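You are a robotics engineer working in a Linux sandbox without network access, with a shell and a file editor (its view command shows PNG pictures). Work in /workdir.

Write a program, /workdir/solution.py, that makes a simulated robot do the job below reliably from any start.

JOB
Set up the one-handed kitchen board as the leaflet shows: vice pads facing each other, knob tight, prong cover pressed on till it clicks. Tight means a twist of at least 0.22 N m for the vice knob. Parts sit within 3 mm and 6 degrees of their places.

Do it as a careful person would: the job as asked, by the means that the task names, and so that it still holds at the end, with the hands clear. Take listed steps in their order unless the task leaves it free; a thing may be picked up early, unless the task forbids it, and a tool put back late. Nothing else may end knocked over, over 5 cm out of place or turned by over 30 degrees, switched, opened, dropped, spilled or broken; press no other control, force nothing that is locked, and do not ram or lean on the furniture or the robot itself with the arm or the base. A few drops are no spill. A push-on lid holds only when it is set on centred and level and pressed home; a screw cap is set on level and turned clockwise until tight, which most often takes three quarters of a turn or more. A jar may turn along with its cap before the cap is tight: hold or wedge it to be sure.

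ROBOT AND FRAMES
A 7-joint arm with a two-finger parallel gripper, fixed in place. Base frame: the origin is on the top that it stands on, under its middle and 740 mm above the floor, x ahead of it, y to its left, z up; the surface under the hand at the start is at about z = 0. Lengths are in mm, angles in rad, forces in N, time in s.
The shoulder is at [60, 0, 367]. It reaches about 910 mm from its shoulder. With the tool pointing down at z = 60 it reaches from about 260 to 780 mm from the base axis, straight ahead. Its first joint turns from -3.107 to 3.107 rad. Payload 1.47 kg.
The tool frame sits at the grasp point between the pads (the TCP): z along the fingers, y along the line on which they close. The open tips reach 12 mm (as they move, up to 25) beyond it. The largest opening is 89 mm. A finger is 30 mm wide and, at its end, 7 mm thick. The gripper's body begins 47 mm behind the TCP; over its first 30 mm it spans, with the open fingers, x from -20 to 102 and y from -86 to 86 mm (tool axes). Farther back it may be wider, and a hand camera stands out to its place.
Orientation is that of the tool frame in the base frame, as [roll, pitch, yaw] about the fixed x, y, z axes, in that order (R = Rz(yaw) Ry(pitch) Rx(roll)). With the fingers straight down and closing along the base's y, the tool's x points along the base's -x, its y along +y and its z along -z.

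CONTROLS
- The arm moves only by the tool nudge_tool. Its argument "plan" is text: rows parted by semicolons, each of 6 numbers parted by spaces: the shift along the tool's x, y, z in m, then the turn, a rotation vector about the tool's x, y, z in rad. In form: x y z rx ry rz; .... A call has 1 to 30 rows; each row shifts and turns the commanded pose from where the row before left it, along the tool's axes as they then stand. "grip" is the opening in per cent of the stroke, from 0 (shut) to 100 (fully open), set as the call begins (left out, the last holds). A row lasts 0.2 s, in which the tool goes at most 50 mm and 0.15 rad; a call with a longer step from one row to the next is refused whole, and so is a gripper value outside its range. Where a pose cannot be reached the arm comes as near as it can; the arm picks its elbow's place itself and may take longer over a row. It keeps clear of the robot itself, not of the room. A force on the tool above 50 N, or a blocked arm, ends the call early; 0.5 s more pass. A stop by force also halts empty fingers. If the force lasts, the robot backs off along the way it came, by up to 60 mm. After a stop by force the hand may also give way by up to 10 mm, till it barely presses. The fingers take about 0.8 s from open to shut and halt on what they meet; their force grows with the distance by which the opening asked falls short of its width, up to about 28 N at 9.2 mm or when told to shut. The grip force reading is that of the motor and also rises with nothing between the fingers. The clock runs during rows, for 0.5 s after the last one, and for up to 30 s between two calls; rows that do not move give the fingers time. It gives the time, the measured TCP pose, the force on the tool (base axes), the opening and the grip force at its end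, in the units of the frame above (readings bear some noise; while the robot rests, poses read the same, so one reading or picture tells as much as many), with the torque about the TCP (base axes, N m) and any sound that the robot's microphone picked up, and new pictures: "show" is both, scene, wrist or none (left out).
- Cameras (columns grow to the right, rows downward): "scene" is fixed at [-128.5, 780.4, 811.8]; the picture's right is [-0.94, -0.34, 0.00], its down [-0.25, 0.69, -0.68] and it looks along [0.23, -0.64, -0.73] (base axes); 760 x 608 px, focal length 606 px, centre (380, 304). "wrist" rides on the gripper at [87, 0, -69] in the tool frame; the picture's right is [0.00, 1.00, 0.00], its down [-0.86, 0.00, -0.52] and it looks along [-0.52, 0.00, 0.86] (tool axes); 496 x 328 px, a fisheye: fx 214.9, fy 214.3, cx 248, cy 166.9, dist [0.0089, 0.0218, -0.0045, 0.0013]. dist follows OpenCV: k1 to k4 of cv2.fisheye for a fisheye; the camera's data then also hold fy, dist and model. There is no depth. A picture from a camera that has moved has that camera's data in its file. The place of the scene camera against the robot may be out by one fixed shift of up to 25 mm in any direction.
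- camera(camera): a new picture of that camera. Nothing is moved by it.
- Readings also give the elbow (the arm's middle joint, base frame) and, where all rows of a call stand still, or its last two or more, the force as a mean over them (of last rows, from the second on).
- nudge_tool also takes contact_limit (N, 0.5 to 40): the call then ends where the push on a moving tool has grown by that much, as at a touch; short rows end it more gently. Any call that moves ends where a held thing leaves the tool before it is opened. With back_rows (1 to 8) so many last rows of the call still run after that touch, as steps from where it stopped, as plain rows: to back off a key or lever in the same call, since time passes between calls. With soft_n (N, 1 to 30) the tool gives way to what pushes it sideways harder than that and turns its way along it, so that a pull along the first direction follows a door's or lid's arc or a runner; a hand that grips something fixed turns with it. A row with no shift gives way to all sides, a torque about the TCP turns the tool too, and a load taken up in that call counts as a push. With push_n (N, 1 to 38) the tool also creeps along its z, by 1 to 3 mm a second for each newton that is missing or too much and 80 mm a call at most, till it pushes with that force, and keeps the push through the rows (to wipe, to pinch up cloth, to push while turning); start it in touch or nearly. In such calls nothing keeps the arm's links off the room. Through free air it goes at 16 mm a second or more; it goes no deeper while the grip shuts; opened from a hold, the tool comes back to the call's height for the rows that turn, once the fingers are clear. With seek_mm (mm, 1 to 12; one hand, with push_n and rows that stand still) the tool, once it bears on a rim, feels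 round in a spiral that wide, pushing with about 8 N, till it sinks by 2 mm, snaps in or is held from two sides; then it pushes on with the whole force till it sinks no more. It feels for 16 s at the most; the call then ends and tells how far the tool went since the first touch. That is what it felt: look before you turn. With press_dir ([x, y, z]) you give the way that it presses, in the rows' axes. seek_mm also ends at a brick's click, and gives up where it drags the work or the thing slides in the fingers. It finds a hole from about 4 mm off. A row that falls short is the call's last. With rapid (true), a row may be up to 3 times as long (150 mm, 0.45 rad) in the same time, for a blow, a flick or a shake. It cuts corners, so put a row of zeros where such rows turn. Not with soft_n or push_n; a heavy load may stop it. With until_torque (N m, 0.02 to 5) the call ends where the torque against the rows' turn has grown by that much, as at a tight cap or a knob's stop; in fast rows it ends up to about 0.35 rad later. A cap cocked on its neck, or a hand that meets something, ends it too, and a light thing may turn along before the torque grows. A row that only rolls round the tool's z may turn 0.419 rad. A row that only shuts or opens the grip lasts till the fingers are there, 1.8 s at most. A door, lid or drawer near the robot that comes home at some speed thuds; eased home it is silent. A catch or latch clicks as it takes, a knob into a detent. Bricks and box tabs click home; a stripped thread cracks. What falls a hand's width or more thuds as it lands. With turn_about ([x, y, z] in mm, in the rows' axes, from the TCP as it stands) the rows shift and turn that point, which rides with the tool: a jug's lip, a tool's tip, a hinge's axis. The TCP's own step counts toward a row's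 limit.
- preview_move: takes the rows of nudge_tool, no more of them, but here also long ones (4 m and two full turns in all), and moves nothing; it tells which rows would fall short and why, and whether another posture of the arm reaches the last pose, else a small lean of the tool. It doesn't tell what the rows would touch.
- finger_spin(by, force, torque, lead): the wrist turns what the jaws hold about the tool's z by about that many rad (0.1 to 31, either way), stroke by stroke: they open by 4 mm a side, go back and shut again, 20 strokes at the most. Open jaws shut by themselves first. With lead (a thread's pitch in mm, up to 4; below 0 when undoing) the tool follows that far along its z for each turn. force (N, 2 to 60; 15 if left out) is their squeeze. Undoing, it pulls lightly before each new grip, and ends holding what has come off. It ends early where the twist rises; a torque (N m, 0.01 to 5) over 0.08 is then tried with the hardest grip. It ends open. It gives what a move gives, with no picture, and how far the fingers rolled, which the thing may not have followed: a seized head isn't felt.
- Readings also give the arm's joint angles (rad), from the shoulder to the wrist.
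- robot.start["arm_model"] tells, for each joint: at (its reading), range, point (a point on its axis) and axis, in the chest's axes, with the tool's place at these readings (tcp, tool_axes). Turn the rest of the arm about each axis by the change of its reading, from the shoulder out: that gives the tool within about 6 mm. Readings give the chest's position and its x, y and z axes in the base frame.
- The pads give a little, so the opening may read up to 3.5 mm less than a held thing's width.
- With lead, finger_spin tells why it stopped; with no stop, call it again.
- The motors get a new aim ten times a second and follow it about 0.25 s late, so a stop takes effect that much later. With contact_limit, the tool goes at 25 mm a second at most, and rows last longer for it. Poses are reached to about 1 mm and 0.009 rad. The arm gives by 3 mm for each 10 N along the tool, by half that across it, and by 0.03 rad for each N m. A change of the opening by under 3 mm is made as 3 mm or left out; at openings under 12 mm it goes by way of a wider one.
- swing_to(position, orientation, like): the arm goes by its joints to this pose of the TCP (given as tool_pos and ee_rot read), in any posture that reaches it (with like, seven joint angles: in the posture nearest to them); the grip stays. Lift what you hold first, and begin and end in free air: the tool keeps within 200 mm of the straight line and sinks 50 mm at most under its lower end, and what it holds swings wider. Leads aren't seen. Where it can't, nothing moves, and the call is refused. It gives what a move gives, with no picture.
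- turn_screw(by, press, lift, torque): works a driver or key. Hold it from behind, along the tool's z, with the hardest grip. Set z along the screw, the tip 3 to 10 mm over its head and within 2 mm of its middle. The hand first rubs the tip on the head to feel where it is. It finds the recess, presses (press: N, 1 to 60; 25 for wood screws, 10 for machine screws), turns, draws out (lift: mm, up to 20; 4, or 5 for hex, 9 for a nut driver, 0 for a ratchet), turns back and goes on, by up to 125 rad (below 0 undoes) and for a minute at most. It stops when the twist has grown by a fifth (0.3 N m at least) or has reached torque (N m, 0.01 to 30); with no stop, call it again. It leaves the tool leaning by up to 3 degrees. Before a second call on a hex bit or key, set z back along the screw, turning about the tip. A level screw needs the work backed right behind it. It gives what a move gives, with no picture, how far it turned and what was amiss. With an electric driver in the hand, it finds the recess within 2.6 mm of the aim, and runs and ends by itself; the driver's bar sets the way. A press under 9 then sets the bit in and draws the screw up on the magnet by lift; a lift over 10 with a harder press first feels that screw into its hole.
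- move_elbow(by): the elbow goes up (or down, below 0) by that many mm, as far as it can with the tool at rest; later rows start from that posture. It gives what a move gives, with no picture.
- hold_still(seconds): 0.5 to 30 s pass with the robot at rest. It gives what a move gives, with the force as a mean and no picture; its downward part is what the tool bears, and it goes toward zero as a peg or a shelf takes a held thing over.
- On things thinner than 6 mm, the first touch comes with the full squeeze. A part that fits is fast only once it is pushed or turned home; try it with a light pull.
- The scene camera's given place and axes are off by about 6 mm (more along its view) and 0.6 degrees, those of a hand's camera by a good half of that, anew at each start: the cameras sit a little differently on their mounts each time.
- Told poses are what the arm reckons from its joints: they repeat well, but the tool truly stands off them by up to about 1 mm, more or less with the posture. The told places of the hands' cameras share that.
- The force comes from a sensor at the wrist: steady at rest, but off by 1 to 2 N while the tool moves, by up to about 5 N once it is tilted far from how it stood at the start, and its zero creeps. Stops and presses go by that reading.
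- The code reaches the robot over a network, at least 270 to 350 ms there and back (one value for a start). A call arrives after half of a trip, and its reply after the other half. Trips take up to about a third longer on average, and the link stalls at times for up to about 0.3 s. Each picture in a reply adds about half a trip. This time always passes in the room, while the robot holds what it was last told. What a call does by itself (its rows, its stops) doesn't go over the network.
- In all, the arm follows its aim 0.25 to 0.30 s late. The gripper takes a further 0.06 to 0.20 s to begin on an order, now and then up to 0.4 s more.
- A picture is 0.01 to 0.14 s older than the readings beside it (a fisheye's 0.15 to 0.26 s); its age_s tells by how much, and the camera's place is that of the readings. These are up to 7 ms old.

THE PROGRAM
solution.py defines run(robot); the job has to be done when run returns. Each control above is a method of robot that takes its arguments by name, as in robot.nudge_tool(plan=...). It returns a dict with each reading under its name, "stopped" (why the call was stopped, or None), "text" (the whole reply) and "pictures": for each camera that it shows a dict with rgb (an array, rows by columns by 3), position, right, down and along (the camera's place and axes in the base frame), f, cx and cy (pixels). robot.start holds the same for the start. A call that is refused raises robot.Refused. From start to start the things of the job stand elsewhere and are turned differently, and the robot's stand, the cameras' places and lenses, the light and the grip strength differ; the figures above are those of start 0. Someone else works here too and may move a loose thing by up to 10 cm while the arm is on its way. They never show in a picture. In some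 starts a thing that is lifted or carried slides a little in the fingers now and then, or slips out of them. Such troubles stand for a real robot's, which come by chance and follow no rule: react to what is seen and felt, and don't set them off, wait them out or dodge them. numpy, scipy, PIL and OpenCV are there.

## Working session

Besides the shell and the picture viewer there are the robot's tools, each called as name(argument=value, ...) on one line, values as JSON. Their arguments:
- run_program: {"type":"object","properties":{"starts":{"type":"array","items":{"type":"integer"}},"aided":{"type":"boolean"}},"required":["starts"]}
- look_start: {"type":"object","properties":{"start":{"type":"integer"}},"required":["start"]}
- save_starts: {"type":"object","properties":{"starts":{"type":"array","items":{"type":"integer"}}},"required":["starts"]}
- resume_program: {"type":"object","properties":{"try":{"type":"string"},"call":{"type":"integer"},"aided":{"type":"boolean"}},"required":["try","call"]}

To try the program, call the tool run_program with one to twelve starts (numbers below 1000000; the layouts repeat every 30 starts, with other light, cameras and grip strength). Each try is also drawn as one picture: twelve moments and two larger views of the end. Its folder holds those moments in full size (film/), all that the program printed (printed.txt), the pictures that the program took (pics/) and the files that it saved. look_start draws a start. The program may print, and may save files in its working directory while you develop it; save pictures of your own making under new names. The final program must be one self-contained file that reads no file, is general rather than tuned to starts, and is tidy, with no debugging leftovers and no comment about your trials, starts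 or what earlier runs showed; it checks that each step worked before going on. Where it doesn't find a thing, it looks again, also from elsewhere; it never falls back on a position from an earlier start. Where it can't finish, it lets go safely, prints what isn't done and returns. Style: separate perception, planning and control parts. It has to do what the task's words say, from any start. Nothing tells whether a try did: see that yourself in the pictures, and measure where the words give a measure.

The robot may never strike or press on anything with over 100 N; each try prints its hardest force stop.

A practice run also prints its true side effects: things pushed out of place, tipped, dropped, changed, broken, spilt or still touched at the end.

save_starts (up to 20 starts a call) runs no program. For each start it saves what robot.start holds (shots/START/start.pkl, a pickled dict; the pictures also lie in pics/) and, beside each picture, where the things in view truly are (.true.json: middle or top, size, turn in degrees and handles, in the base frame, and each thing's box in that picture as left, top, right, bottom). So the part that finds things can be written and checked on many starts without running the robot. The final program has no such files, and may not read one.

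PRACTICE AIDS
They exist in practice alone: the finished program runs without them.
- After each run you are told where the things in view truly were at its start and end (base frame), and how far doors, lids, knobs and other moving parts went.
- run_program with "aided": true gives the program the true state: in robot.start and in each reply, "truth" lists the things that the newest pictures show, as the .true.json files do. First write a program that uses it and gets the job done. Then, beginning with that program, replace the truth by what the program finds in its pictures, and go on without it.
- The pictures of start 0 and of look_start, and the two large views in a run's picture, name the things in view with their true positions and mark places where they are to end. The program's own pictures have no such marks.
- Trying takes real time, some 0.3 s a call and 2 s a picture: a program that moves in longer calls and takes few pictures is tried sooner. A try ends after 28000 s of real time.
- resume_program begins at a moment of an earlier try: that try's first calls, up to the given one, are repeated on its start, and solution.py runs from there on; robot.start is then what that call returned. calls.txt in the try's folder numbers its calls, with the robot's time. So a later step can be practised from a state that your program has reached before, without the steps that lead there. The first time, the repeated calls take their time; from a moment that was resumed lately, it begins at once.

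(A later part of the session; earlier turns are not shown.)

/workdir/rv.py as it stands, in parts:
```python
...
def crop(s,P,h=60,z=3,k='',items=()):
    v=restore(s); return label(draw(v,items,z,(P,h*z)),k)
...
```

```bash
cd /workdir; ls runs/044_start66; cat runs/044_start66/printed.txt | cut -c1-200; cat > chk44.py <<'E'
import numpy as np
# board, LG, SG, FJ, SJ, cover, knob, pegs (true end places as told)
R={66:[(290,-290,180),(375,-196,0),(445,-246,-90),(141,-350,90),(246,-350,-180),(384,-345),(270,-350),(174,-243),(243,-283),(243,-204)],
67:[(299,41,-93),(209,130,-93),(262,198,177),(351,-111,177),(356,-7,-93),(359,133),(357,17),(210,-2),(289,-6),(245,-73)],
68:[(297,42,-93),(208,132,-93),(260,199,177),(350,-109,177),(355,-3,-93),(357,133),(356,19),(244,-72),(208,-1),(288,-5)],
69:[(259,144,-96),(176,239,84),(232,303,-6),(302,-11,174),(315,95,-96),(324,232),(317,117),(168,106),(247,98),(200,34)],
70:[(298,40,-93),(209,130,87),(261,198,-3),(350,-111,177),(355,-7,-93),(358,132),(357,17),(245,-73),(208,-2),(288,-6)],
71:[(277,46,-102),(202,148,-101),(264,207,-11),(306,-111,169),(327,-9,-101),(349,129),(332,15),(260,1),(182,17),(208,-58)],
72:[(338,-70,-135),(333,57,45),(417,71,135),(274,-217,135),(349,-143,-135),(444,-42),(366,-127),(222,-119),(299,-98),(243,-41)],
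73:[(290,90,-90),(196,175,90),(245,245,180),(350,-58,-180),(350,46,-90),(345,185),(350,70),(243,-26),(203,43),(283,43)],
74:[(290,89,-90),(196,175,90),(246,245,0),(348,-59,179),(349,46,-90),(345,184),(349,69),(202,43),(242,-26),(282,42)],
75:[(290,190,-90),(197,275,90),(246,345,180),(350,41,180),(351,145,-90),(346,285),(350,169),(204,143),(283,142),(244,73)],
76:[(268,47,-99),(188,145,81),(247,207,171),(305,-109,172),(321,-5,-99),(336,133),(325,19),(254,2),(176,14),(204,-60)],
77:[(410,71,-135),(404,198,45),(488,212,-45),(347,-77,135),(422,-2,-135),(517,99),(438,14),(295,22),(316,99),(372,42)]}
seats=[(-85,-94),(-155,-45),(148.5,60),(43.6,60),(-95,55),(20,60)]; pegs=np.array([(47,-86.8),(47,-7.2),(116,-47)])
for k,v in R.items():
    x,y,a=v[0]; c,s=np.cos(np.radians(a)),np.sin(np.radians(a))
    L=[np.array([c*(p[0]-x)+s*(p[1]-y),-s*(p[0]-x)+c*(p[1]-y)]) for p in v[1:]]
    d=[np.linalg.norm(l-q) for l,q in zip(L,seats)]+[np.linalg.norm(pegs-l,axis=1).min() for l in L[6:]]
    t=[(v[1][2]-a+90)%180-90,(v[2][2]-a)%180-90,(v[3][2]-a+90+180)%360-180,(v[4][2]-a+180)%360-180]
    print(k,np.round(d,1),t)
E
python chk44.py; python - <<'E'
from PIL import Image
W=Image.new('RGB',(4*480,3*300))
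for n,k in enumerate(range(66,78)):
    im=Image.open('/workdir/runs/044_start%d/film.png'%k).crop((640,600,1280,1000)).resize((480,300)); W.paste(im,(n%4*480,n//4*300))
W.save('/workdir/o.png')
E
```

```text
calls.txt
film
film.png
pics
printed.txt
solution.py
Setback with the jar peg: the part slipped out.
The board is set up.
66 [0.  1.  0.5 0.4 1.  0.  0.  0.2 0.8] [0, 0, 0, 0]
67 [1.  0.2 0.6 1.5 0.1 1.2 0.6 0.6 1.2] [0, 0, 0, 0]
68 [0.5 0.2 1.  1.7 1.  0.2 0.6 0.6 0.8] [0, 0, 0, 0]
69 [1.7 1.6 1.6 1.1 0.8 0.9 0.4 0.1 0.5] [0, 0, 0, 0]
70 [0.5 0.9 0.5 0.7 0.1 0.2 0.4 0.9 0.7] [0, 0, 0, 0]
71 [1.  1.2 1.4 0.4 2.2 1.1 0.6 1.1 1.1] [1, 1, 1, 1]
72 [1.4 1.3 1.5 0.6 0.3 0.5 0.8 0.7 0.9] [0, 0, 0, 0]
73 [0.  0.  0.5 0.4 0.  0.  0.  0.2 0.2] [0, 0, 0, 0]
74 [1.  1.4 2.1 1.2 0.  1.  1.6 1.4 0.8] [0, 0, -1, 0]
75 [1.  1.  0.5 1.7 1.  1.  0.8 1.  1.4] [0, 0, 0, 0]
76 [0.8 0.8 1.  0.7 1.4 1.4 0.5 1.1 0.6] [0, 0, 1, 0]
77 [0.6 0.5 0.7 0.5 1.  0.5 0.3 0.6 0.9] [0, 0, 0, 0]
```

View /workdir/o.png

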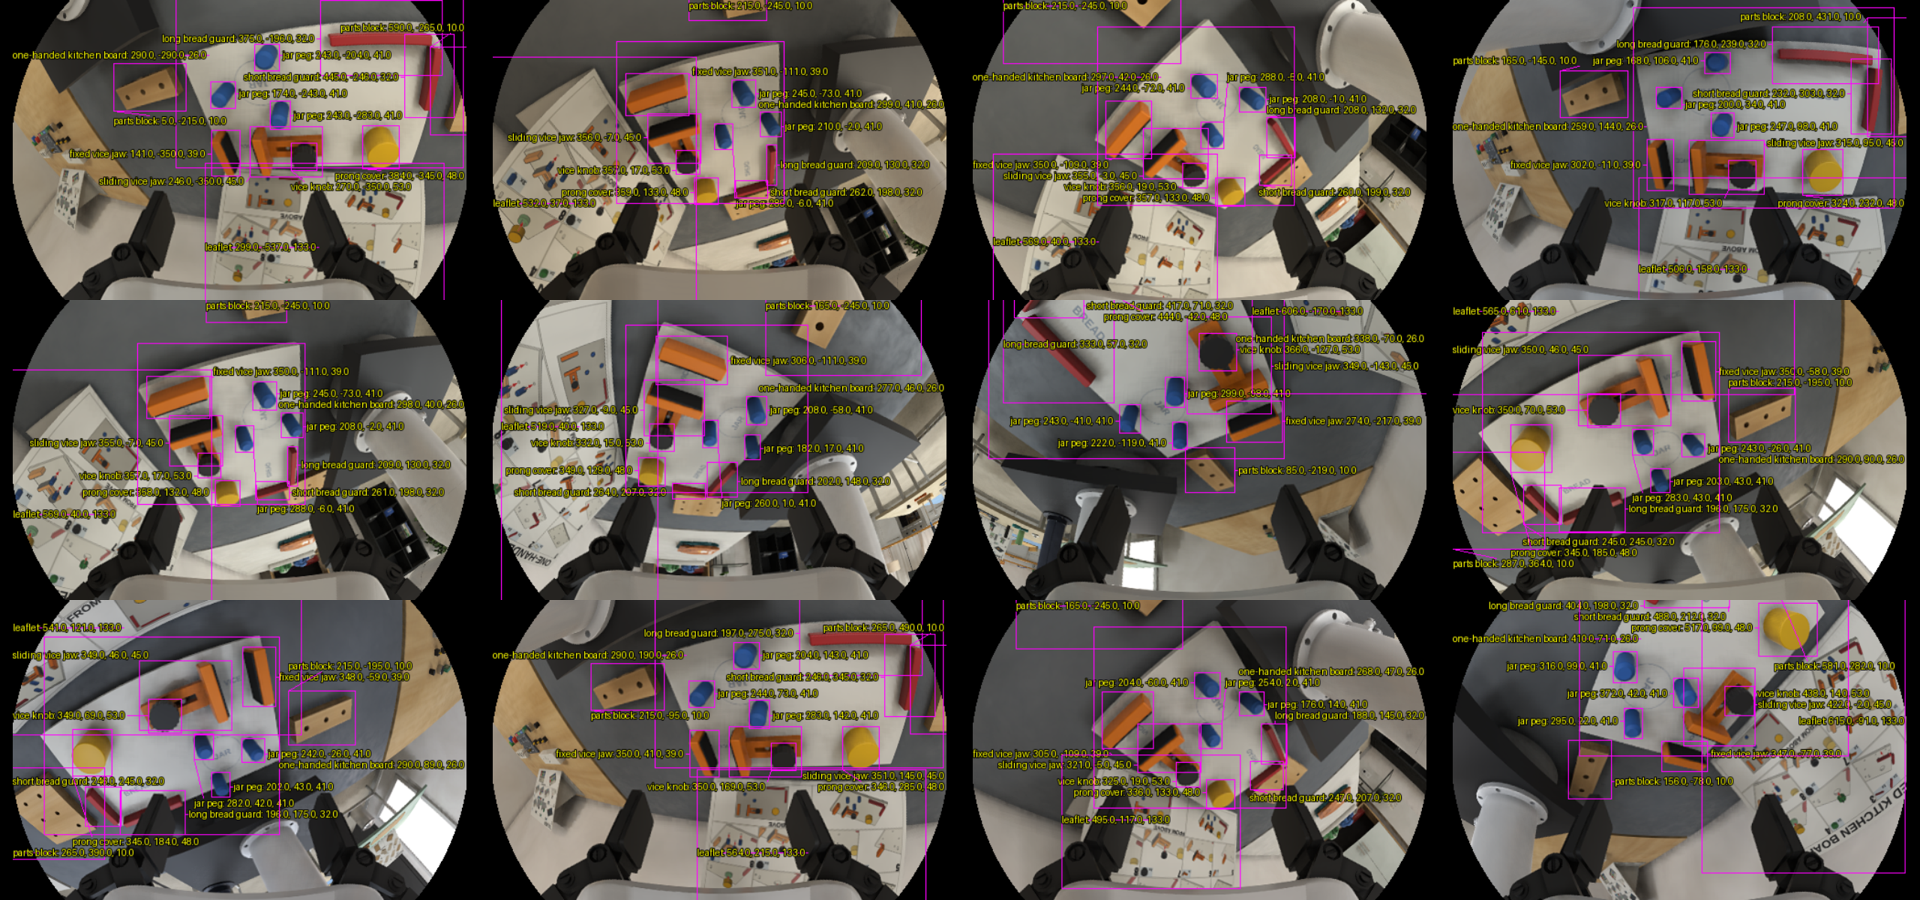

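run_program(starts=[78,79,80,81,82,83,84,85,86])

```text
start 78: the program ran to its end; ended at 1186 s after 610 calls; force stops 0; side effects: none; picture: runs/045_start78/film.png
truly, at the start (base frame, mm): long bread guard middle [286.0, 179.0, 17.0], turned 31.0 degrees; short bread guard middle [544.0, 314.0, 17.0], turned -64.0 degrees; prong holder middle [387.0, 303.0, 23.0], turned -59.0 degrees; fixed vice jaw middle [613.0, 148.0, 10.0], turned -164.0 degrees; sliding vice jaw middle [78.0, -399.0, 17.0], turned 75.0 degrees; jar peg middle [348.0, -269.0, 27.0], turned -161.0 degrees; jar peg middle [241.0, -375.0, 27.0], turned 139.0 degrees; prong cover middle [588.0, -59.0, 19.0], turned 32.0 degrees; vice knob middle [137.0, -307.0, 14.0], turned 96.0 degrees; leaflet middle [468.0, -342.0, 133.0], turned -136.0 degrees; one-handed kitchen board middle [269.0, -141.0, 26.0], turned -135.0 degrees; parts block middle [463.0, 89.0, 10.0], turned -135.0 degrees
truly, at the end (base frame, mm): long bread guard middle [263.0, -15.0, 32.0], turned 45.0 degrees; short bread guard middle [347.0, 0.0, 32.0], turned 135.0 degrees; fixed vice jaw middle [206.0, -289.0, 39.0], turned 135.0 degrees; sliding vice jaw middle [280.0, -214.0, 45.0], turned -135.0 degrees; jar peg middle [153.0, -190.0, 41.0], turned 109.0 degrees; jar peg middle [230.0, -169.0, 41.0], turned 155.0 degrees; jar peg middle [173.0, -113.0, 41.0], turned -19.0 degrees; prong cover middle [375.0, -113.0, 48.0], turned -147.0 degrees; vice knob middle [297.0, -198.0, 53.0], turned 107.0 degrees; one-handed kitchen board middle [268.0, -141.0, 26.0], turned -135.0 degrees; parts block middle [14.0, -290.0, 10.0], turned -135.0 degrees; leaflet middle [468.0, -342.0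, 133.0], turned -136.0 degrees
Setback with the fixed vice jaw: the fingers did not close on the part.
The board is set up.

start 79: the program ran to its end; ended at 1196 s after 618 calls; force stops 0; side effects: none; picture: runs/045_start79/film.png
truly, at the start (base frame, mm): long bread guard middle [126.0, 421.0, 20.0], turned 136.0 degrees; short bread guard middle [449.0, 478.0, 17.0], turned 128.0 degrees; prong holder middle [105.0, 266.0, 23.0], turned 100.0 degrees; fixed vice jaw middle [133.0, 654.0, 10.0], turned 137.0 degrees; sliding vice jaw middle [390.0, -205.0, 17.0], turned 119.0 degrees; jar peg middle [430.0, 25.0, 27.0], turned -99.0 degrees; jar peg middle [286.0, -115.0, 27.0], turned 34.0 degrees; prong cover middle [379.0, 646.0, 19.0], turned -3.0 degrees; vice knob middle [384.0, -101.0, 14.0], turned -109.0 degrees; parts block middle [241.0, 442.0, 10.0], turned -94.0 degrees; one-handed kitchen board middle [290.0, 140.0, 26.0], turned -90.0 degrees
truly, at the end (base frame, mm): long bread guard middle [197.0, 225.0, 32.0], turned 90.0 degrees; short bread guard middle [246.0, 295.0, 32.0], turned 180.0 degrees; fixed vice jaw middle [349.0, -10.0, 39.0], turned 180.0 degrees; sliding vice jaw middle [350.0, 95.0, 45.0], turned -90.0 degrees; jar peg middle [242.0, 23.0, 41.0], turned 81.0 degrees; jar peg middle [203.0, 92.0, 41.0], turned 49.0 degrees; jar peg middle [283.0, 93.0, 41.0], turned 93.0 degrees; prong cover middle [345.0, 234.0, 48.0], turned 102.0 degrees; vice knob middle [350.0, 119.0, 53.0], turned 157.0 degrees; one-handed kitchen board middle [290.0, 139.0, 26.0], turned -90.0 degrees; parts block middle [215.0, -145.0, 10.0], turned -90.0 degrees; leaflet middle [565.0, 69.0, 133.0], turned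 -91.0 degrees
The board is set up.

start 80: the program ran to its end; ended at 1367 s after 675 calls; force stops 0; side effects: none; picture: runs/045_start80/film.png
truly, at the start (base frame, mm): long bread guard middle [437.0, 173.0, 17.0], turned 89.0 degrees; short bread guard middle [362.0, 397.0, 6.0], turned 62.0 degrees; prong holder middle [469.0, 419.0, 23.0], turned 142.0 degrees; fixed vice jaw middle [300.0, 549.0, 10.0], turned -169.0 degrees; sliding vice jaw middle [439.0, -263.0, 17.0], turned 141.0 degrees; jar peg middle [428.0, -25.0, 27.0], turned -8.0 degrees; jar peg middle [412.0, -142.0, 27.0], turned -104.0 degrees; prong cover middle [54.0, 428.0, 19.0], turned 111.0 degrees; vice knob middle [269.0, -159.0, 14.0], turned 112.0 degrees; leaflet middle [562.0, 91.0, 133.0], turned -90.0 degrees; one-handed kitchen board middle [290.0, 90.0, 26.0], turned -90.0 degrees; parts block middle [259.0, 368.0, 10.0], turned -82.0 degrees
truly, at the end (base frame, mm): long bread guard middle [195.0, 176.0, 32.0], turned 90.0 degrees; short bread guard middle [244.0, 246.0, 32.0], turned 0.0 degrees; fixed vice jaw middle [350.0, -57.0, 39.0], turned -180.0 degrees; sliding vice jaw middle [350.0, 48.0, 45.0], turned -90.0 degrees; jar peg middle [282.0, 44.0, 41.0], turned 89.0 degrees; jar peg middle [243.0, -25.0, 41.0], turned 157.0 degrees; jar peg middle [203.0, 44.0, 41.0], turned -59.0 degrees; prong cover middle [344.0, 186.0, 48.0], turned 172.0 degrees; vice knob middle [350.0, 72.0, 53.0], turned -111.0 degrees; one-handed kitchen board middle [290.0, 91.0, 26.0], turned -90.0 degrees; leaflet middle [562.0, 91.0, 133.0], turned -90.0 degrees; parts block middle [140.0, -186.0, 10.0], turned -57.0 degrees; parts block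 middle [259.0, 368.0, 10.0], turned -82.0 degrees
The board is set up.

start 81: the program ran to its end; ended at 1324 s after 697 calls; force stops 0; side effects: none; picture: runs/045_start81/film.png
truly, at the start (base frame, mm): long bread guard middle [214.0, 401.0, 6.0], turned 165.0 degrees; short bread guard middle [91.0, 546.0, 17.0], turned -141.0 degrees; prong holder middle [398.0, 439.0, 23.0], turned -145.0 degrees; fixed vice jaw middle [397.0, 558.0, 10.0], turned 71.0 degrees; sliding vice jaw middle [522.0, -238.0, 17.0], turned 110.0 degrees; jar peg middle [401.0, -45.0, 27.0], turned 164.0 degrees; jar peg middle [226.0, -229.0, 27.0], turned -29.0 degrees; jar peg middle [335.0, -140.0, 27.0], turned 61.0 degrees; prong cover middle [345.0, 681.0, 19.0], turned -95.0 degrees; vice knob middle [299.0, -30.0, 14.0], turned -103.0 degrees; parts block middle [265.0, 490.0, 10.0], turned -90.0 degrees; one-handed kitchen board middle [290.0, 190.0, 26.0], turned -90.0 degrees
truly, at the end (base frame, mm): long bread guard middle [196.0, 275.0, 32.0], turned 90.0 degrees; short bread guard middle [245.0, 345.0, 32.0], turned 0.0 degrees; fixed vice jaw middle [349.0, 40.0, 39.0], turned 180.0 degrees; sliding vice jaw middle [350.0, 146.0, 45.0], turned -90.0 degrees; jar peg middle [283.0, 143.0, 41.0], turned -151.0 degrees; jar peg middle [243.0, 73.0, 41.0], turned 1.0 degrees; jar peg middle [203.0, 143.0, 41.0], turned 136.0 degrees; prong cover middle [345.0, 284.0, 48.0], turned 55.0 degrees; vice knob middle [350.0, 169.0, 53.0], turned 166.0 degrees; one-handed kitchen board middle [290.0, 189.0, 26.0], turned -90.0 degrees; parts block middle [215.0, -95.0, 10.0], turned -90.0 degrees; leaflet middle [561.0, 183.0, 133.0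], turned -91.0 degrees; parts block middle [265.0, 490.0, 10.0], turned -90.0 degrees
Setback with the long bread guard: something is in the way.
The board is set up.

start 82: the program ran to its end; ended at 1648 s after 847 calls; force stops 0; side effects: none; picture: runs/045_start82/film.png
truly, at the start (base frame, mm): long bread guard middle [149.0, 361.0, 6.0], turned -100.0 degrees; short bread guard middle [426.0, 385.0, 17.0], turned 14.0 degrees; prong holder middle [292.0, 582.0, 23.0], turned -123.0 degrees; fixed vice jaw middle [401.0, 622.0, 10.0], turned 150.0 degrees; sliding vice jaw middle [401.0, -219.0, 17.0], turned -75.0 degrees; jar peg middle [309.0, -232.0, 27.0], turned -39.0 degrees; jar peg middle [256.0, -412.0, 27.0], turned 6.0 degrees; jar peg middle [320.0, -142.0, 27.0], turned -30.0 degrees; prong cover middle [513.0, 465.0, 19.0], turned 126.0 degrees; vice knob middle [403.0, -339.0, 14.0], turned 61.0 degrees; leaflet middle [540.0, 131.0, 133.0], turned -97.0 degrees; one-handed kitchen board middle [290.0, 90.0, 26.0], turned -90.0 degrees; parts block middle [256.0, 361.0, 10.0], turned -84.0 degrees
truly, at the end (base frame, mm): long bread guard middle [196.0, 175.0, 32.0], turned 90.0 degrees; short bread guard middle [246.0, 245.0, 32.0], turned 180.0 degrees; fixed vice jaw middle [349.0, -60.0, 39.0], turned 180.0 degrees; sliding vice jaw middle [349.0, 45.0, 45.0], turned -91.0 degrees; jar peg middle [281.0, 42.0, 41.0], turned 5.0 degrees; jar peg middle [202.0, 43.0, 41.0], turned 111.0 degrees; jar peg middle [242.0, -26.0, 41.0], turned 0.0 degrees; prong cover middle [345.0, 183.0, 48.0], turned 65.0 degrees; vice knob middle [349.0, 69.0, 53.0], turned -125.0 degrees; one-handed kitchen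 board middle [289.0, 89.0, 26.0], turned -90.0 degrees; leaflet middle [540.0, 131.0, 133.0], turned -97.0 degrees; parts block middle [215.0, -195.0, 10.0], turned -90.0 degrees; parts block middle [256.0, 361.0, 10.0], turned -84.0 degrees
Setback with the long bread guard: the part does not go in.
The board is set up.

start 83: the program ran to its end; ended at 1227 s after 602 calls; force stops 0; side effects: none; picture: runs/045_start83/film.png
truly, at the start (base frame, mm): long bread guard middle [385.0, 372.0, 17.0], turned 99.0 degrees; short bread guard middle [385.0, 555.0, 17.0], turned -94.0 degrees; prong holder middle [243.0, 542.0, 23.0], turned 2.0 degrees; fixed vice jaw middle [164.0, 396.0, 10.0], turned -85.0 degrees; sliding vice jaw middle [405.0, -254.0, 17.0], turned 71.0 degrees; jar peg middle [151.0, -253.0, 27.0], turned -137.0 degrees; jar peg middle [405.0, -384.0, 27.0], turned -146.0 degrees; jar peg middle [284.0, -249.0, 27.0], turned -25.0 degrees; prong cover middle [69.0, 306.0, 19.0], turned -117.0 degrees; vice knob middle [365.0, -140.0, 14.0], turned 61.0 degrees; leaflet middle [553.0, 86.0, 133.0], turned -90.0 degrees; one-handed kitchen board middle [290.0, 90.0, 26.0], turned -90.0 degrees; parts block middle [266.0, 357.0, 10.0], turned -98.0 degrees
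truly, at the end (base frame, mm): long bread guard middle [196.0, 175.0, 32.0], turned 90.0 degrees; short bread guard middle [245.0, 245.0, 32.0], turned 180.0 degrees; fixed vice jaw middle [349.0, -59.0, 39.0], turned 180.0 degrees; sliding vice jaw middle [349.0, 45.0, 45.0], turned -90.0 degrees; jar peg middle [242.0, -26.0, 41.0], turned -77.0 degrees; jar peg middle [202.0, 43.0, 41.0], turned -71.0 degrees; jar peg middle [282.0, 42.0, 41.0], turned 20.0 degrees; prong cover middle [344.0, 185.0, 48.0], turned 153.0 degrees; vice knob middle [349.0, 69.0, 53.0], turned -16.0 degrees; one-handed kitchen board middle [289.0, 90.0, 26.0], turned -90.0 degrees; leaflet middle [553.0, 86.0, 133.0], turned -90.0 degrees; parts block middle [215.0, -195.0, 10.0], turned -90.0 degrees; parts block middle [266.0, 357.0, 10.0], turned -98.0 degrees
The board is set up.

start 84: the program ran to its end; ended at 1159 s after 607 calls; force stops 0; side effects: none; picture: runs/045_start84/film.png
truly, at the start (base frame, mm): long bread guard middle [157.0, 559.0, 17.0], turned 171.0 degrees; short bread guard middle [319.0, 424.0, 17.0], turned 82.0 degrees; prong holder middle [399.0, 367.0, 23.0], turned -157.0 degrees; fixed vice jaw middle [78.0, 368.0, 10.0], turned 89.0 degrees; sliding vice jaw middle [448.0, -307.0, 17.0], turned 10.0 degrees; jar peg middle [329.0, -125.0, 27.0], turned 74.0 degrees; jar peg middle [51.0, -266.0, 27.0], turned 35.0 degrees; jar peg middle [406.0, -171.0, 27.0], turned -154.0 degrees; prong cover middle [521.0, 485.0, 19.0], turned 123.0 degrees; vice knob middle [315.0, -224.0, 14.0], turned 51.0 degrees; leaflet middle [542.0, 89.0, 133.0], turned -83.0 degrees; one-handed kitchen board middle [290.0, 90.0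, 26.0], turned -90.0 degrees; parts block middle [215.0, -195.0, 10.0], turned -90.0 degrees
truly, at the end (base frame, mm): long bread guard middle [196.0, 175.0, 32.0], turned -90.0 degrees; short bread guard middle [245.0, 245.0, 32.0], turned 0.0 degrees; fixed vice jaw middle [349.0, -59.0, 39.0], turned 180.0 degrees; sliding vice jaw middle [349.0, 47.0, 45.0], turned -90.0 degrees; jar peg middle [243.0, -26.0, 41.0], turned 103.0 degrees; jar peg middle [203.0, 43.0, 41.0], turned 155.0 degrees; jar peg middle [282.0, 43.0, 41.0], turned -94.0 degrees; prong cover middle [344.0, 185.0, 48.0], turned 135.0 degrees; vice knob middle [350.0, 70.0, 53.0], turned -25.0 degrees; one-handed kitchen board middle [290.0, 90.0, 26.0], turned -90.0 degrees; leaflet middle [542.0, 89.0, 133.0], turned -83.0 degrees; parts block middle [215.0, -195.0, 10.0], turned -90.0 degrees; parts block middle [189.0, 356.0, 10.0], turned -94.0 degrees
The board is set up.

start 85: the program ran to its end; ended at 1520 s after 768 calls; force stops 0; side effects: none; picture: runs/045_start85/film.png
truly, at the start (base frame, mm): long bread guard middle [211.0, 93.0, 17.0], turned -94.0 degrees; short bread guard middle [608.0, 35.0, 17.0], turned -168.0 degrees; prong holder middle [545.0, 240.0, 23.0], turned -9.0 degrees; fixed vice jaw middle [306.0, 222.0, 10.0], turned -58.0 degrees; sliding vice jaw middle [124.0, -501.0, 17.0], turned -68.0 degrees; jar peg middle [46.0, -376.0, 27.0], turned -21.0 degrees; jar peg middle [196.0, -383.0, 27.0], turned -145.0 degrees; jar peg middle [-136.0, -268.0, 27.0], turned -89.0 degrees; prong cover middle [653.0, 183.0, 19.0], turned -100.0 degrees; vice knob middle [18.0, -596.0, 14.0], turned 42.0 degrees; leaflet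 middle [457.0, -354.0, 133.0], turned -135.0 degrees; one-handed kitchen board middle [269.0, -141.0, 26.0], turned -135.0 degrees; parts block middle [463.0, 89.0, 10.0], turned -135.0 degrees
truly, at the end (base frame, mm): long bread guard middle [262.0, -15.0, 32.0], turned -136.0 degrees; short bread guard middle [346.0, -1.0, 32.0], turned -45.0 degrees; fixed vice jaw middle [202.0, -288.0, 39.0], turned 134.0 degrees; sliding vice jaw middle [277.0, -215.0, 45.0], turned -136.0 degrees; jar peg middle [228.0, -169.0, 41.0], turned 23.0 degrees; jar peg middle [151.0, -189.0, 41.0], turned -126.0 degrees; jar peg middle [172.0, -112.0, 41.0], turned 13.0 degrees; prong cover middle [373.0, -115.0, 48.0], turned 4.0 degrees; vice knob middle [294.0, -198.0, 53.0], turned -20.0 degrees; one-handed kitchen board middle [267.0, -142.0, 26.0], turned -136.0 degrees; parts block middle [14.0, -290.0, 10.0], turned -135.0 degrees; leaflet middle [457.0, -354.0, 133.0], turned -135.0 degrees
Setback with the prong cover: the part slipped out.
The board is set up.

start 86: the program ran to its end; ended at 1342 s after 687 calls; force stops 0; side effects: none; picture: runs/045_start86/film.png
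truly, at the start (base frame, mm): long bread guard middle [67.0, 312.0, 17.0], turned -135.0 degrees; short bread guard middle [205.0, 543.0, 17.0], turned 43.0 degrees; prong holder middle [402.0, 361.0, 23.0], turned 23.0 degrees; fixed vice jaw middle [483.0, 454.0, 10.0], turned 99.0 degrees; sliding vice jaw middle [429.0, -308.0, 17.0], turned 141.0 degrees; jar peg middle [296.0, -218.0, 27.0], turned 73.0 degrees; jar peg middle [139.0, -264.0, 27.0], turned -48.0 degrees; jar peg middle [202.0, -422.0, 27.0], turned 87.0 degrees; prong cover middle [334.0, 599.0, 19.0], turned 69.0 degrees; vice knob middle [439.0, -177.0, 14.0], turned -58.0 degrees; leaflet middle [555.0, 137.0, 133.0], turned -88.0 degrees; one-handed kitchen board middle [290.0, 90.0, 26.0], turned -90.0 degrees; parts block middle [265.0, 390.0, 10.0], turned -90.0 degrees
truly, at the end (base frame, mm): long bread guard middle [196.0, 175.0, 32.0], turned -90.0 degrees; short bread guard middle [245.0, 245.0, 32.0], turned 0.0 degrees; fixed vice jaw middle [349.0, -60.0, 39.0], turned 180.0 degrees; sliding vice jaw middle [349.0, 46.0, 45.0], turned -90.0 degrees; jar peg middle [242.0, -27.0, 41.0], turned 159.0 degrees; jar peg middle [282.0, 42.0, 41.0], turned 12.0 degrees; jar peg middle [202.0, 42.0, 41.0], turned -173.0 degrees; prong cover middle [345.0, 184.0, 48.0], turned 84.0 degrees; vice knob middle [350.0, 69.0, 53.0], turned 136.0 degrees; one-handed kitchen board middle [290.0, 89.0, 26.0], turned -90.0 degrees; leaflet middle [555.0, 137.0, 133.0], turned -88.0 degrees; parts block middle [215.0, -195.0, 10.0], turned -90.0 degrees; parts block middle [265.0, 390.0, 10.0], turned -90.0 degrees
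Setback with the jar peg: the part slipped out.
The board is set up.
```

run_program(starts=[87,88,89,90,91,92,93,94,95])

```text
start 87: the program ran to its end; ended at 1219 s after 622 calls; force stops 0; side effects: none; picture: runs/046_start87/film.png
truly, at the start (base frame, mm): long bread guard middle [353.0, 388.0, 17.0], turned 73.0 degrees; short bread guard middle [-37.0, 397.0, 17.0], turned -73.0 degrees; prong holder middle [212.0, 621.0, 23.0], turned 155.0 degrees; fixed vice jaw middle [405.0, 524.0, 10.0], turned -86.0 degrees; sliding vice jaw middle [383.0, -243.0, 17.0], turned -76.0 degrees; jar peg middle [331.0, -104.0, 27.0], turned -103.0 degrees; jar peg middle [479.0, -74.0, 27.0], turned 74.0 degrees; jar peg middle [273.0, -73.0, 27.0], turned 175.0 degrees; prong cover middle [315.0, 564.0, 19.0], turned 56.0 degrees; parts block middle [215.0, 440.0, 10.0], turned -90.0 degrees; one-handed kitchen board middle [240.0, 140.0, 26.0], turned -90.0 degrees; leaflet middle [507.0, 229.0, 133.0], turned -91.0 degrees
truly, at the end (base frame, mm): long bread guard middle [180.0, 241.0, 32.0], turned 83.0 degrees; short bread guard middle [237.0, 305.0, 32.0], turned -7.0 degrees; fixed vice jaw middle [305.0, -9.0, 39.0], turned 174.0 degrees; sliding vice jaw middle [316.0, 94.0, 45.0], turned -97.0 degrees; jar peg middle [250.0, 100.0, 41.0], turned -79.0 degrees; jar peg middle [171.0, 109.0, 41.0], turned 172.0 degrees; jar peg middle [202.0, 36.0, 41.0], turned -147.0 degrees; prong cover middle [329.0, 234.0, 48.0], turned -26.0 degrees; vice knob middle [320.0, 118.0, 53.0], turned -22.0 degrees; one-handed kitchen board middle [263.0, 146.0, 26.0], turned -97.0 degrees; leaflet middle [507.0, 229.0, 133.0],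 turned -91.0 degrees; parts block middle [165.0, -145.0, 10.0], turned -90.0 degrees; parts block middle [215.0, 440.0, 10.0], turned -90.0 degrees
The board is set up.

start 88: the program ran to its end; ended at 1244 s after 604 calls; force stops 0; side effects: none; picture: runs/046_start88/film.png
truly, at the start (base frame, mm): long bread guard middle [25.0, 303.0, 17.0], turned 53.0 degrees; short bread guard middle [319.0, 509.0, 17.0], turned 155.0 degrees; prong holder middle [125.0, 546.0, 23.0], turned 175.0 degrees; fixed vice jaw middle [408.0, 365.0, 10.0], turned -150.0 degrees; sliding vice jaw middle [350.0, -214.0, 17.0], turned 29.0 degrees; jar peg middle [103.0, -326.0, 27.0], turned 4.0 degrees; jar peg middle [427.0, -97.0, 27.0], turned 86.0 degrees; jar peg middle [510.0, -204.0, 27.0], turned -43.0 degrees; prong cover middle [109.0, 448.0, 19.0], turned -127.0 degrees; vice knob middle [368.0, -367.0, 14.0], turned -79.0 degrees; leaflet middle [575.0, 61.0, 133.0], turned -91.0 degrees; one-handed kitchen board middle [290.0, 40.0, 26.0], turned -90.0 degrees; parts block middle [215.0, -245.0, 10.0], turned -90.0 degrees
truly, at the end (base frame, mm): long bread guard middle [209.0, 130.0, 32.0], turned 87.0 degrees; short bread guard middle [261.0, 198.0, 32.0], turned 177.0 degrees; fixed vice jaw middle [350.0, -111.0, 39.0], turned 177.0 degrees; sliding vice jaw middle [356.0, -7.0, 45.0], turned -93.0 degrees; jar peg middle [209.0, -2.0, 41.0], turned 121.0 degrees; jar peg middle [245.0, -73.0, 41.0], turned -112.0 degrees; jar peg middle [288.0, -6.0, 41.0], turned -2.0 degrees; prong cover middle [358.0, 133.0, 48.0], turned -70.0 degrees; vice knob middle [357.0, 17.0, 53.0], turned -57.0 degrees; one-handed kitchen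 board middle [298.0, 40.0, 26.0], turned -93.0 degrees; parts block middle [215.0, -245.0, 10.0], turned -90.0 degrees; leaflet middle [575.0, 61.0, 133.0], turned -91.0 degrees
The board is set up.

start 89: the program ran to its end; ended at 1208 s after 633 calls; force stops 0; side effects: none; picture: runs/046_start89/film.png
truly, at the start (base frame, mm): long bread guard middle [267.0, 242.0, 17.0], turned 15.0 degrees; short bread guard middle [509.0, 258.0, 17.0], turned 112.0 degrees; prong holder middle [449.0, 221.0, 23.0], turned -153.0 degrees; fixed vice jaw middle [558.0, -113.0, 10.0], turned -111.0 degrees; sliding vice jaw middle [90.0, -554.0, 17.0], turned -155.0 degrees; jar peg middle [42.0, -475.0, 27.0], turned 0.0 degrees; jar peg middle [-117.0, -301.0, 27.0], turned 0.0 degrees; prong cover middle [607.0, 119.0, 19.0], turned -169.0 degrees; parts block middle [392.0, 18.0, 10.0], turned -135.0 degrees
truly, at the end (base frame, mm): long bread guard middle [192.0, -85.0, 32.0], turned 45.0 degrees; short bread guard middle [275.0, -71.0, 32.0], turned -45.0 degrees; fixed vice jaw middle [135.0, -359.0, 39.0], turned 135.0 degrees; sliding vice jaw middle [209.0, -285.0, 45.0], turned -135.0 degrees; jar peg middle [159.0, -240.0, 41.0], turned -130.0 degrees; jar peg middle [103.0, -183.0, 41.0], turned 14.0 degrees; jar peg middle [82.0, -260.0, 41.0], turned 31.0 degrees; prong cover middle [303.0, -184.0, 48.0], turned 41.0 degrees; vice knob middle [226.0, -269.0, 53.0], turned -102.0 degrees; one-handed kitchen board middle [198.0, -212.0, 26.0], turned -135.0 degrees; leaflet middle [394.0, -341.0, 133.0], turned -135.0 degrees; parts block middle [-56.0, -361.0, 10.0], turned -135.0 degrees; parts block middle [392.0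, 18.0, 10.0], turned -135.0 degrees
The board is set up.

start 90: the program ran to its end; ended at 1341 s after 667 calls; force stops 0; side effects: none; picture: runs/046_start90/film.png
truly, at the start (base frame, mm): long bread guard middle [17.0, 284.0, 17.0], turned -58.0 degrees; short bread guard middle [77.0, 408.0, 17.0], turned -53.0 degrees; prong holder middle [219.0, 472.0, 23.0], turned -157.0 degrees; fixed vice jaw middle [427.0, 376.0, 10.0], turned 93.0 degrees; sliding vice jaw middle [282.0, -291.0, 17.0], turned 80.0 degrees; jar peg middle [318.0, -382.0, 27.0], turned -17.0 degrees; jar peg middle [5.0, -276.0, 27.0], turned -101.0 degrees; jar peg middle [309.0, -176.0, 27.0], turned 95.0 degrees; prong cover middle [129.0, 540.0, 19.0], turned 157.0 degrees; vice knob middle [367.0, -194.0, 14.0], turned 4.0 degrees; leaflet middle [503.0, 92.0, 133.0], turned -91.0 degrees; parts block middle [215.0, 340.0, 10.0], turned -90.0 degrees; one-handed kitchen board middle [240.0, 40.0, 26.0], turned -90.0 degrees
truly, at the end (base frame, mm): long bread guard middle [186.0, 146.0, 32.0], turned -99.0 degrees; short bread guard middle [245.0, 207.0, 32.0], turned 171.0 degrees; fixed vice jaw middle [303.0, -108.0, 39.0], turned 172.0 degrees; sliding vice jaw middle [319.0, -5.0, 45.0], turned -99.0 degrees; jar peg middle [172.0, 14.0, 41.0], turned 65.0 degrees; jar peg middle [252.0, 3.0, 41.0], turned -34.0 degrees; jar peg middle [201.0, -59.0, 41.0], turned 116.0 degrees; prong cover middle [335.0, 133.0, 48.0], turned 133.0 degrees; vice knob middle [322.0, 19.0, 53.0], turned 37.0 degrees; one-handed kitchen board middle [266.0, 48.0, 26.0], turned -99.0 degrees; parts block middle [165.0, -245.0, 10.0], turned -90.0 degrees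; leaflet middle [503.0, 92.0, 133.0], turned -91.0 degrees
The board is set up.

start 91: the program ran to its end; ended at 1366 s after 683 calls; force stops 0; side effects: none; picture: runs/046_start91/film.png
truly, at the start (base frame, mm): long bread guard middle [2.0, 488.0, 17.0], turned -79.0 degrees; short bread guard middle [257.0, 543.0, 17.0], turned -52.0 degrees; prong holder middle [351.0, 471.0, 23.0], turned 172.0 degrees; fixed vice jaw middle [477.0, 369.0, 10.0], turned 132.0 degrees; sliding vice jaw middle [310.0, -172.0, 17.0], turned 71.0 degrees; jar peg middle [458.0, -199.0, 27.0], turned 94.0 degrees; jar peg middle [169.0, -318.0, 27.0], turned 44.0 degrees; jar peg middle [397.0, -269.0, 27.0], turned -155.0 degrees; prong cover middle [17.0, 371.0, 19.0], turned -110.0 degrees; vice knob middle [253.0, -368.0, 14.0], turned 30.0 degrees; parts block middle [215.0, 390.0, 10.0], turned -90.0 degrees; one-handed kitchen board middle [240.0, 90.0, 26.0], turned -90.0 degrees
truly, at the end (base frame, mm): long bread guard middle [179.0, 190.0, 32.0], turned -97.0 degrees; short bread guard middle [236.0, 253.0, 32.0], turned -7.0 degrees; fixed vice jaw middle [303.0, -61.0, 39.0], turned 173.0 degrees; sliding vice jaw middle [315.0, 44.0, 45.0], turned -97.0 degrees; jar peg middle [249.0, 48.0, 41.0], turned 159.0 degrees; jar peg middle [201.0, -16.0, 41.0], turned -33.0 degrees; jar peg middle [170.0, 58.0, 41.0], turned -87.0 degrees; prong cover middle [327.0, 181.0, 48.0], turned -146.0 degrees; vice knob middle [319.0, 67.0, 53.0], turned -159.0 degrees; one-handed kitchen board middle [261.0, 94.0, 26.0], turned -97.0 degrees; leaflet middle [490.0, 76.0, 133.0], turned -88.0 degrees; parts block middle [165.0, -195.0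, 10.0], turned -90.0 degrees; parts block middle [215.0, 390.0, 10.0], turned -90.0 degrees
Setback with the jar peg: the part slipped out.
The board is set up.

start 92: the program ran to its end; ended at 1415 s after 718 calls; force stops 0; side effects: none; picture: runs/046_start92/film.png
truly, at the start (base frame, mm): long bread guard middle [379.0, 5.0, 20.0], turned 32.0 degrees; short bread guard middle [261.0, 164.0, 17.0], turned 37.0 degrees; prong holder middle [252.0, 235.0, 23.0], turned 85.0 degrees; fixed vice jaw middle [101.0, -168.0, 10.0], turned 168.0 degrees; sliding vice jaw middle [304.0, -561.0, 17.0], turned 140.0 degrees; jar peg middle [175.0, -552.0, 11.0], turned -109.0 degrees; jar peg middle [197.0, -793.0, 27.0], turned -55.0 degrees; jar peg middle [126.0, -695.0, 27.0], turned 117.0 degrees; prong cover middle [515.0, 107.0, 19.0], turned 57.0 degrees; vice knob middle [434.0, -554.0, 14.0], turned 88.0 degrees; parts block middle [106.0, -566.0, 10.0], turned -108.0 degrees; one-handed kitchen board middle [290.0, -310.0, 26.0], turned -90.0 degrees
truly, at the end (base frame, mm): long bread guard middle [196.0, -225.0, 32.0], turned -90.0 degrees; short bread guard middle [245.0, -155.0, 32.0], turned 0.0 degrees; fixed vice jaw middle [350.0, -459.0, 39.0], turned -180.0 degrees; sliding vice jaw middle [350.0, -353.0, 45.0], turned -90.0 degrees; jar peg middle [243.0, -426.0, 41.0], turned 31.0 degrees; jar peg middle [282.0, -357.0, 41.0], turned -78.0 degrees; jar peg middle [203.0, -357.0, 41.0], turned -59.0 degrees; prong cover middle [345.0, -215.0, 48.0], turned -167.0 degrees; vice knob middle [350.0, -330.0, 53.0], turned -122.0 degrees; one-handed kitchen board middle [290.0, -310.0, 26.0], turned -90.0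 degrees; parts block middle [106.0, -566.0, 10.0], turned -108.0 degrees; leaflet middle [542.0, -287.0, 133.0], turned -88.0 degrees
Setback with the prong holder: the part slipped out.
Setback with the jar peg: the part slipped out.
The board is set up.

start 93: the program ran to its end; ended at 1241 s after 615 calls; force stops 0; side effects: none; picture: runs/046_start93/film.png
truly, at the start (base frame, mm): long bread guard middle [86.0, 563.0, 17.0], turned -45.0 degrees; short bread guard middle [38.0, 358.0, 17.0], turned -167.0 degrees; prong holder middle [223.0, 666.0, 23.0], turned -167.0 degrees; fixed vice jaw middle [435.0, 461.0, 10.0], turned 146.0 degrees; sliding vice jaw middle [459.0, -111.0, 17.0], turned -58.0 degrees; jar peg middle [369.0, -23.0, 27.0], turned 115.0 degrees; jar peg middle [144.0, -263.0, 27.0], turned -106.0 degrees; jar peg middle [320.0, -66.0, 27.0], turned 80.0 degrees; prong cover middle [293.0, 615.0, 19.0], turned -162.0 degrees; vice knob middle [276.0, -261.0, 14.0], turned -155.0 degrees; one-handed kitchen board middle [290.0, 190.0, 26.0], turned -90.0 degrees; leaflet middle [569.0, 190.0, 133.0], turned -90.0 degrees; parts block middle [265.0, 490.0, 10.0], turned -90.0 degrees; parts block middle [215.0, -95.0, 10.0], turned -90.0 degrees
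truly, at the end (base frame, mm): long bread guard middle [196.0, 275.0, 32.0], turned 90.0 degrees; short bread guard middle [245.0, 345.0, 32.0], turned -180.0 degrees; fixed vice jaw middle [350.0, 41.0, 39.0], turned -180.0 degrees; sliding vice jaw middle [350.0, 146.0, 45.0], turned -90.0 degrees; jar peg middle [243.0, 74.0, 41.0], turned 131.0 degrees; jar peg middle [203.0, 143.0, 41.0], turned -1.0 degrees; jar peg middle [282.0, 143.0, 41.0], turned 125.0 degrees; prong cover middle [345.0, 285.0, 48.0], turned 33.0 degrees; vice knob middle [350.0, 170.0, 53.0], turned -25.0 degrees; one-handed kitchen board middle [290.0, 190.0, 26.0], turned -90.0 degrees; parts block middle [215.0, -95.0, 10.0], turned -90.0 degrees; leaflet middle [569.0, 190.0, 133.0], turned -90.0 degrees; parts block middle [265.0, 490.0, 10.0], turned -90.0 degrees
The board is set up.

start 94: the program ran to its end; ended at 1238 s after 649 calls; force stops 0; side effects: none; picture: runs/046_start94/film.png
truly, at the start (base frame, mm): long bread guard middle [222.0, 409.0, 17.0], turned 102.0 degrees; short bread guard middle [383.0, 197.0, 17.0], turned 72.0 degrees; prong holder middle [410.0, 283.0, 23.0], turned 34.0 degrees; fixed vice jaw middle [432.0, -75.0, 10.0], turned -91.0 degrees; sliding vice jaw middle [483.0, -439.0, 17.0], turned 133.0 degrees; jar peg middle [231.0, -335.0, 27.0], turned -54.0 degrees; jar peg middle [111.0, -380.0, 11.0], turned 7.0 degrees; jar peg middle [354.0, -585.0, 27.0], turned -179.0 degrees; vice knob middle [179.0, -467.0, 14.0], turned 118.0 degrees; parts block middle [265.0, 190.0, 10.0], turned -90.0 degrees
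truly, at the end (base frame, mm): long bread guard middle [208.0, -19.0, 32.0], turned -92.0 degrees; short bread guard middle [260.0, 48.0, 32.0], turned -2.0 degrees; fixed vice jaw middle [352.0, -260.0, 39.0], turned 178.0 degrees; sliding vice jaw middle [357.0, -155.0, 45.0], turned -92.0 degrees; jar peg middle [288.0, -156.0, 41.0], turned -12.0 degrees; jar peg middle [246.0, -222.0, 41.0], turned 179.0 degrees; jar peg middle [209.0, -152.0, 41.0], turned 148.0 degrees; prong cover middle [357.0, -16.0, 48.0], turned 19.0 degrees; vice knob middle [357.0, -131.0, 53.0], turned 142.0 degrees; one-handed kitchen board middle [298.0, -109.0, 26.0], turned -92.0 degrees; parts block middle [100.0, -270.0, 10.0], turned -86.0 degrees; leaflet middle [573.0, -112.0, 133.0], turned -90.0 degrees
The board is set up.

start 95: the program ran to its end; ended at 1352 s after 697 calls; force stops 0; side effects: none; picture: runs/046_start95/film.png
truly, at the start (base frame, mm): long bread guard middle [692.0, 190.0, 17.0], turned -133.0 degrees; short bread guard middle [719.0, 310.0, 17.0], turned -168.0 degrees; prong holder middle [320.0, 282.0, 23.0], turned -80.0 degrees; fixed vice jaw middle [527.0, 346.0, 10.0], turned 144.0 degrees; sliding vice jaw middle [266.0, -251.0, 17.0], turned -145.0 degrees; jar peg middle [98.0, -255.0, 27.0], turned -98.0 degrees; jar peg middle [315.0, -336.0, 27.0], turned 60.0 degrees; jar peg middle [27.0, -216.0, 27.0], turned -56.0 degrees; prong cover middle [803.0, 184.0, 19.0], turned -86.0 degrees; vice knob middle [154.0, -281.0, 14.0], turned 101.0 degrees; leaflet middle [582.0, -176.0, 133.0], turned -132.0 degrees; one-handed kitchen board middle [410.0, 0.0, 26.0], turned -135.0 degrees; parts block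 middle [156.0, -148.0, 10.0], turned -135.0 degrees
truly, at the end (base frame, mm): long bread guard middle [404.0, 127.0, 32.0], turned -136.0 degrees; short bread guard middle [488.0, 141.0, 32.0], turned -45.0 degrees; fixed vice jaw middle [345.0, -147.0, 39.0], turned 134.0 degrees; sliding vice jaw middle [419.0, -73.0, 45.0], turned -136.0 degrees; jar peg middle [371.0, -28.0, 41.0], turned -128.0 degrees; jar peg middle [315.0, 29.0, 41.0], turned 119.0 degrees; jar peg middle [293.0, -48.0, 41.0], turned 41.0 degrees; prong cover middle [515.0, 27.0, 48.0], turned 124.0 degrees; vice knob middle [437.0, -57.0, 53.0], turned 151.0 degrees; one-handed kitchen board middle [409.0, 0.0, 26.0], turned -136.0 degrees; leaflet middle [582.0, -176.0, 133.0], turned -132.0 degrees; parts block middle [156.0, -148.0, 10.0], turned -135.0 degrees; parts block middle [604.0, 230.0, 10.0], turned -135.0 degrees
Setback with the jar peg: the part slipped out.
The board is set up.
```

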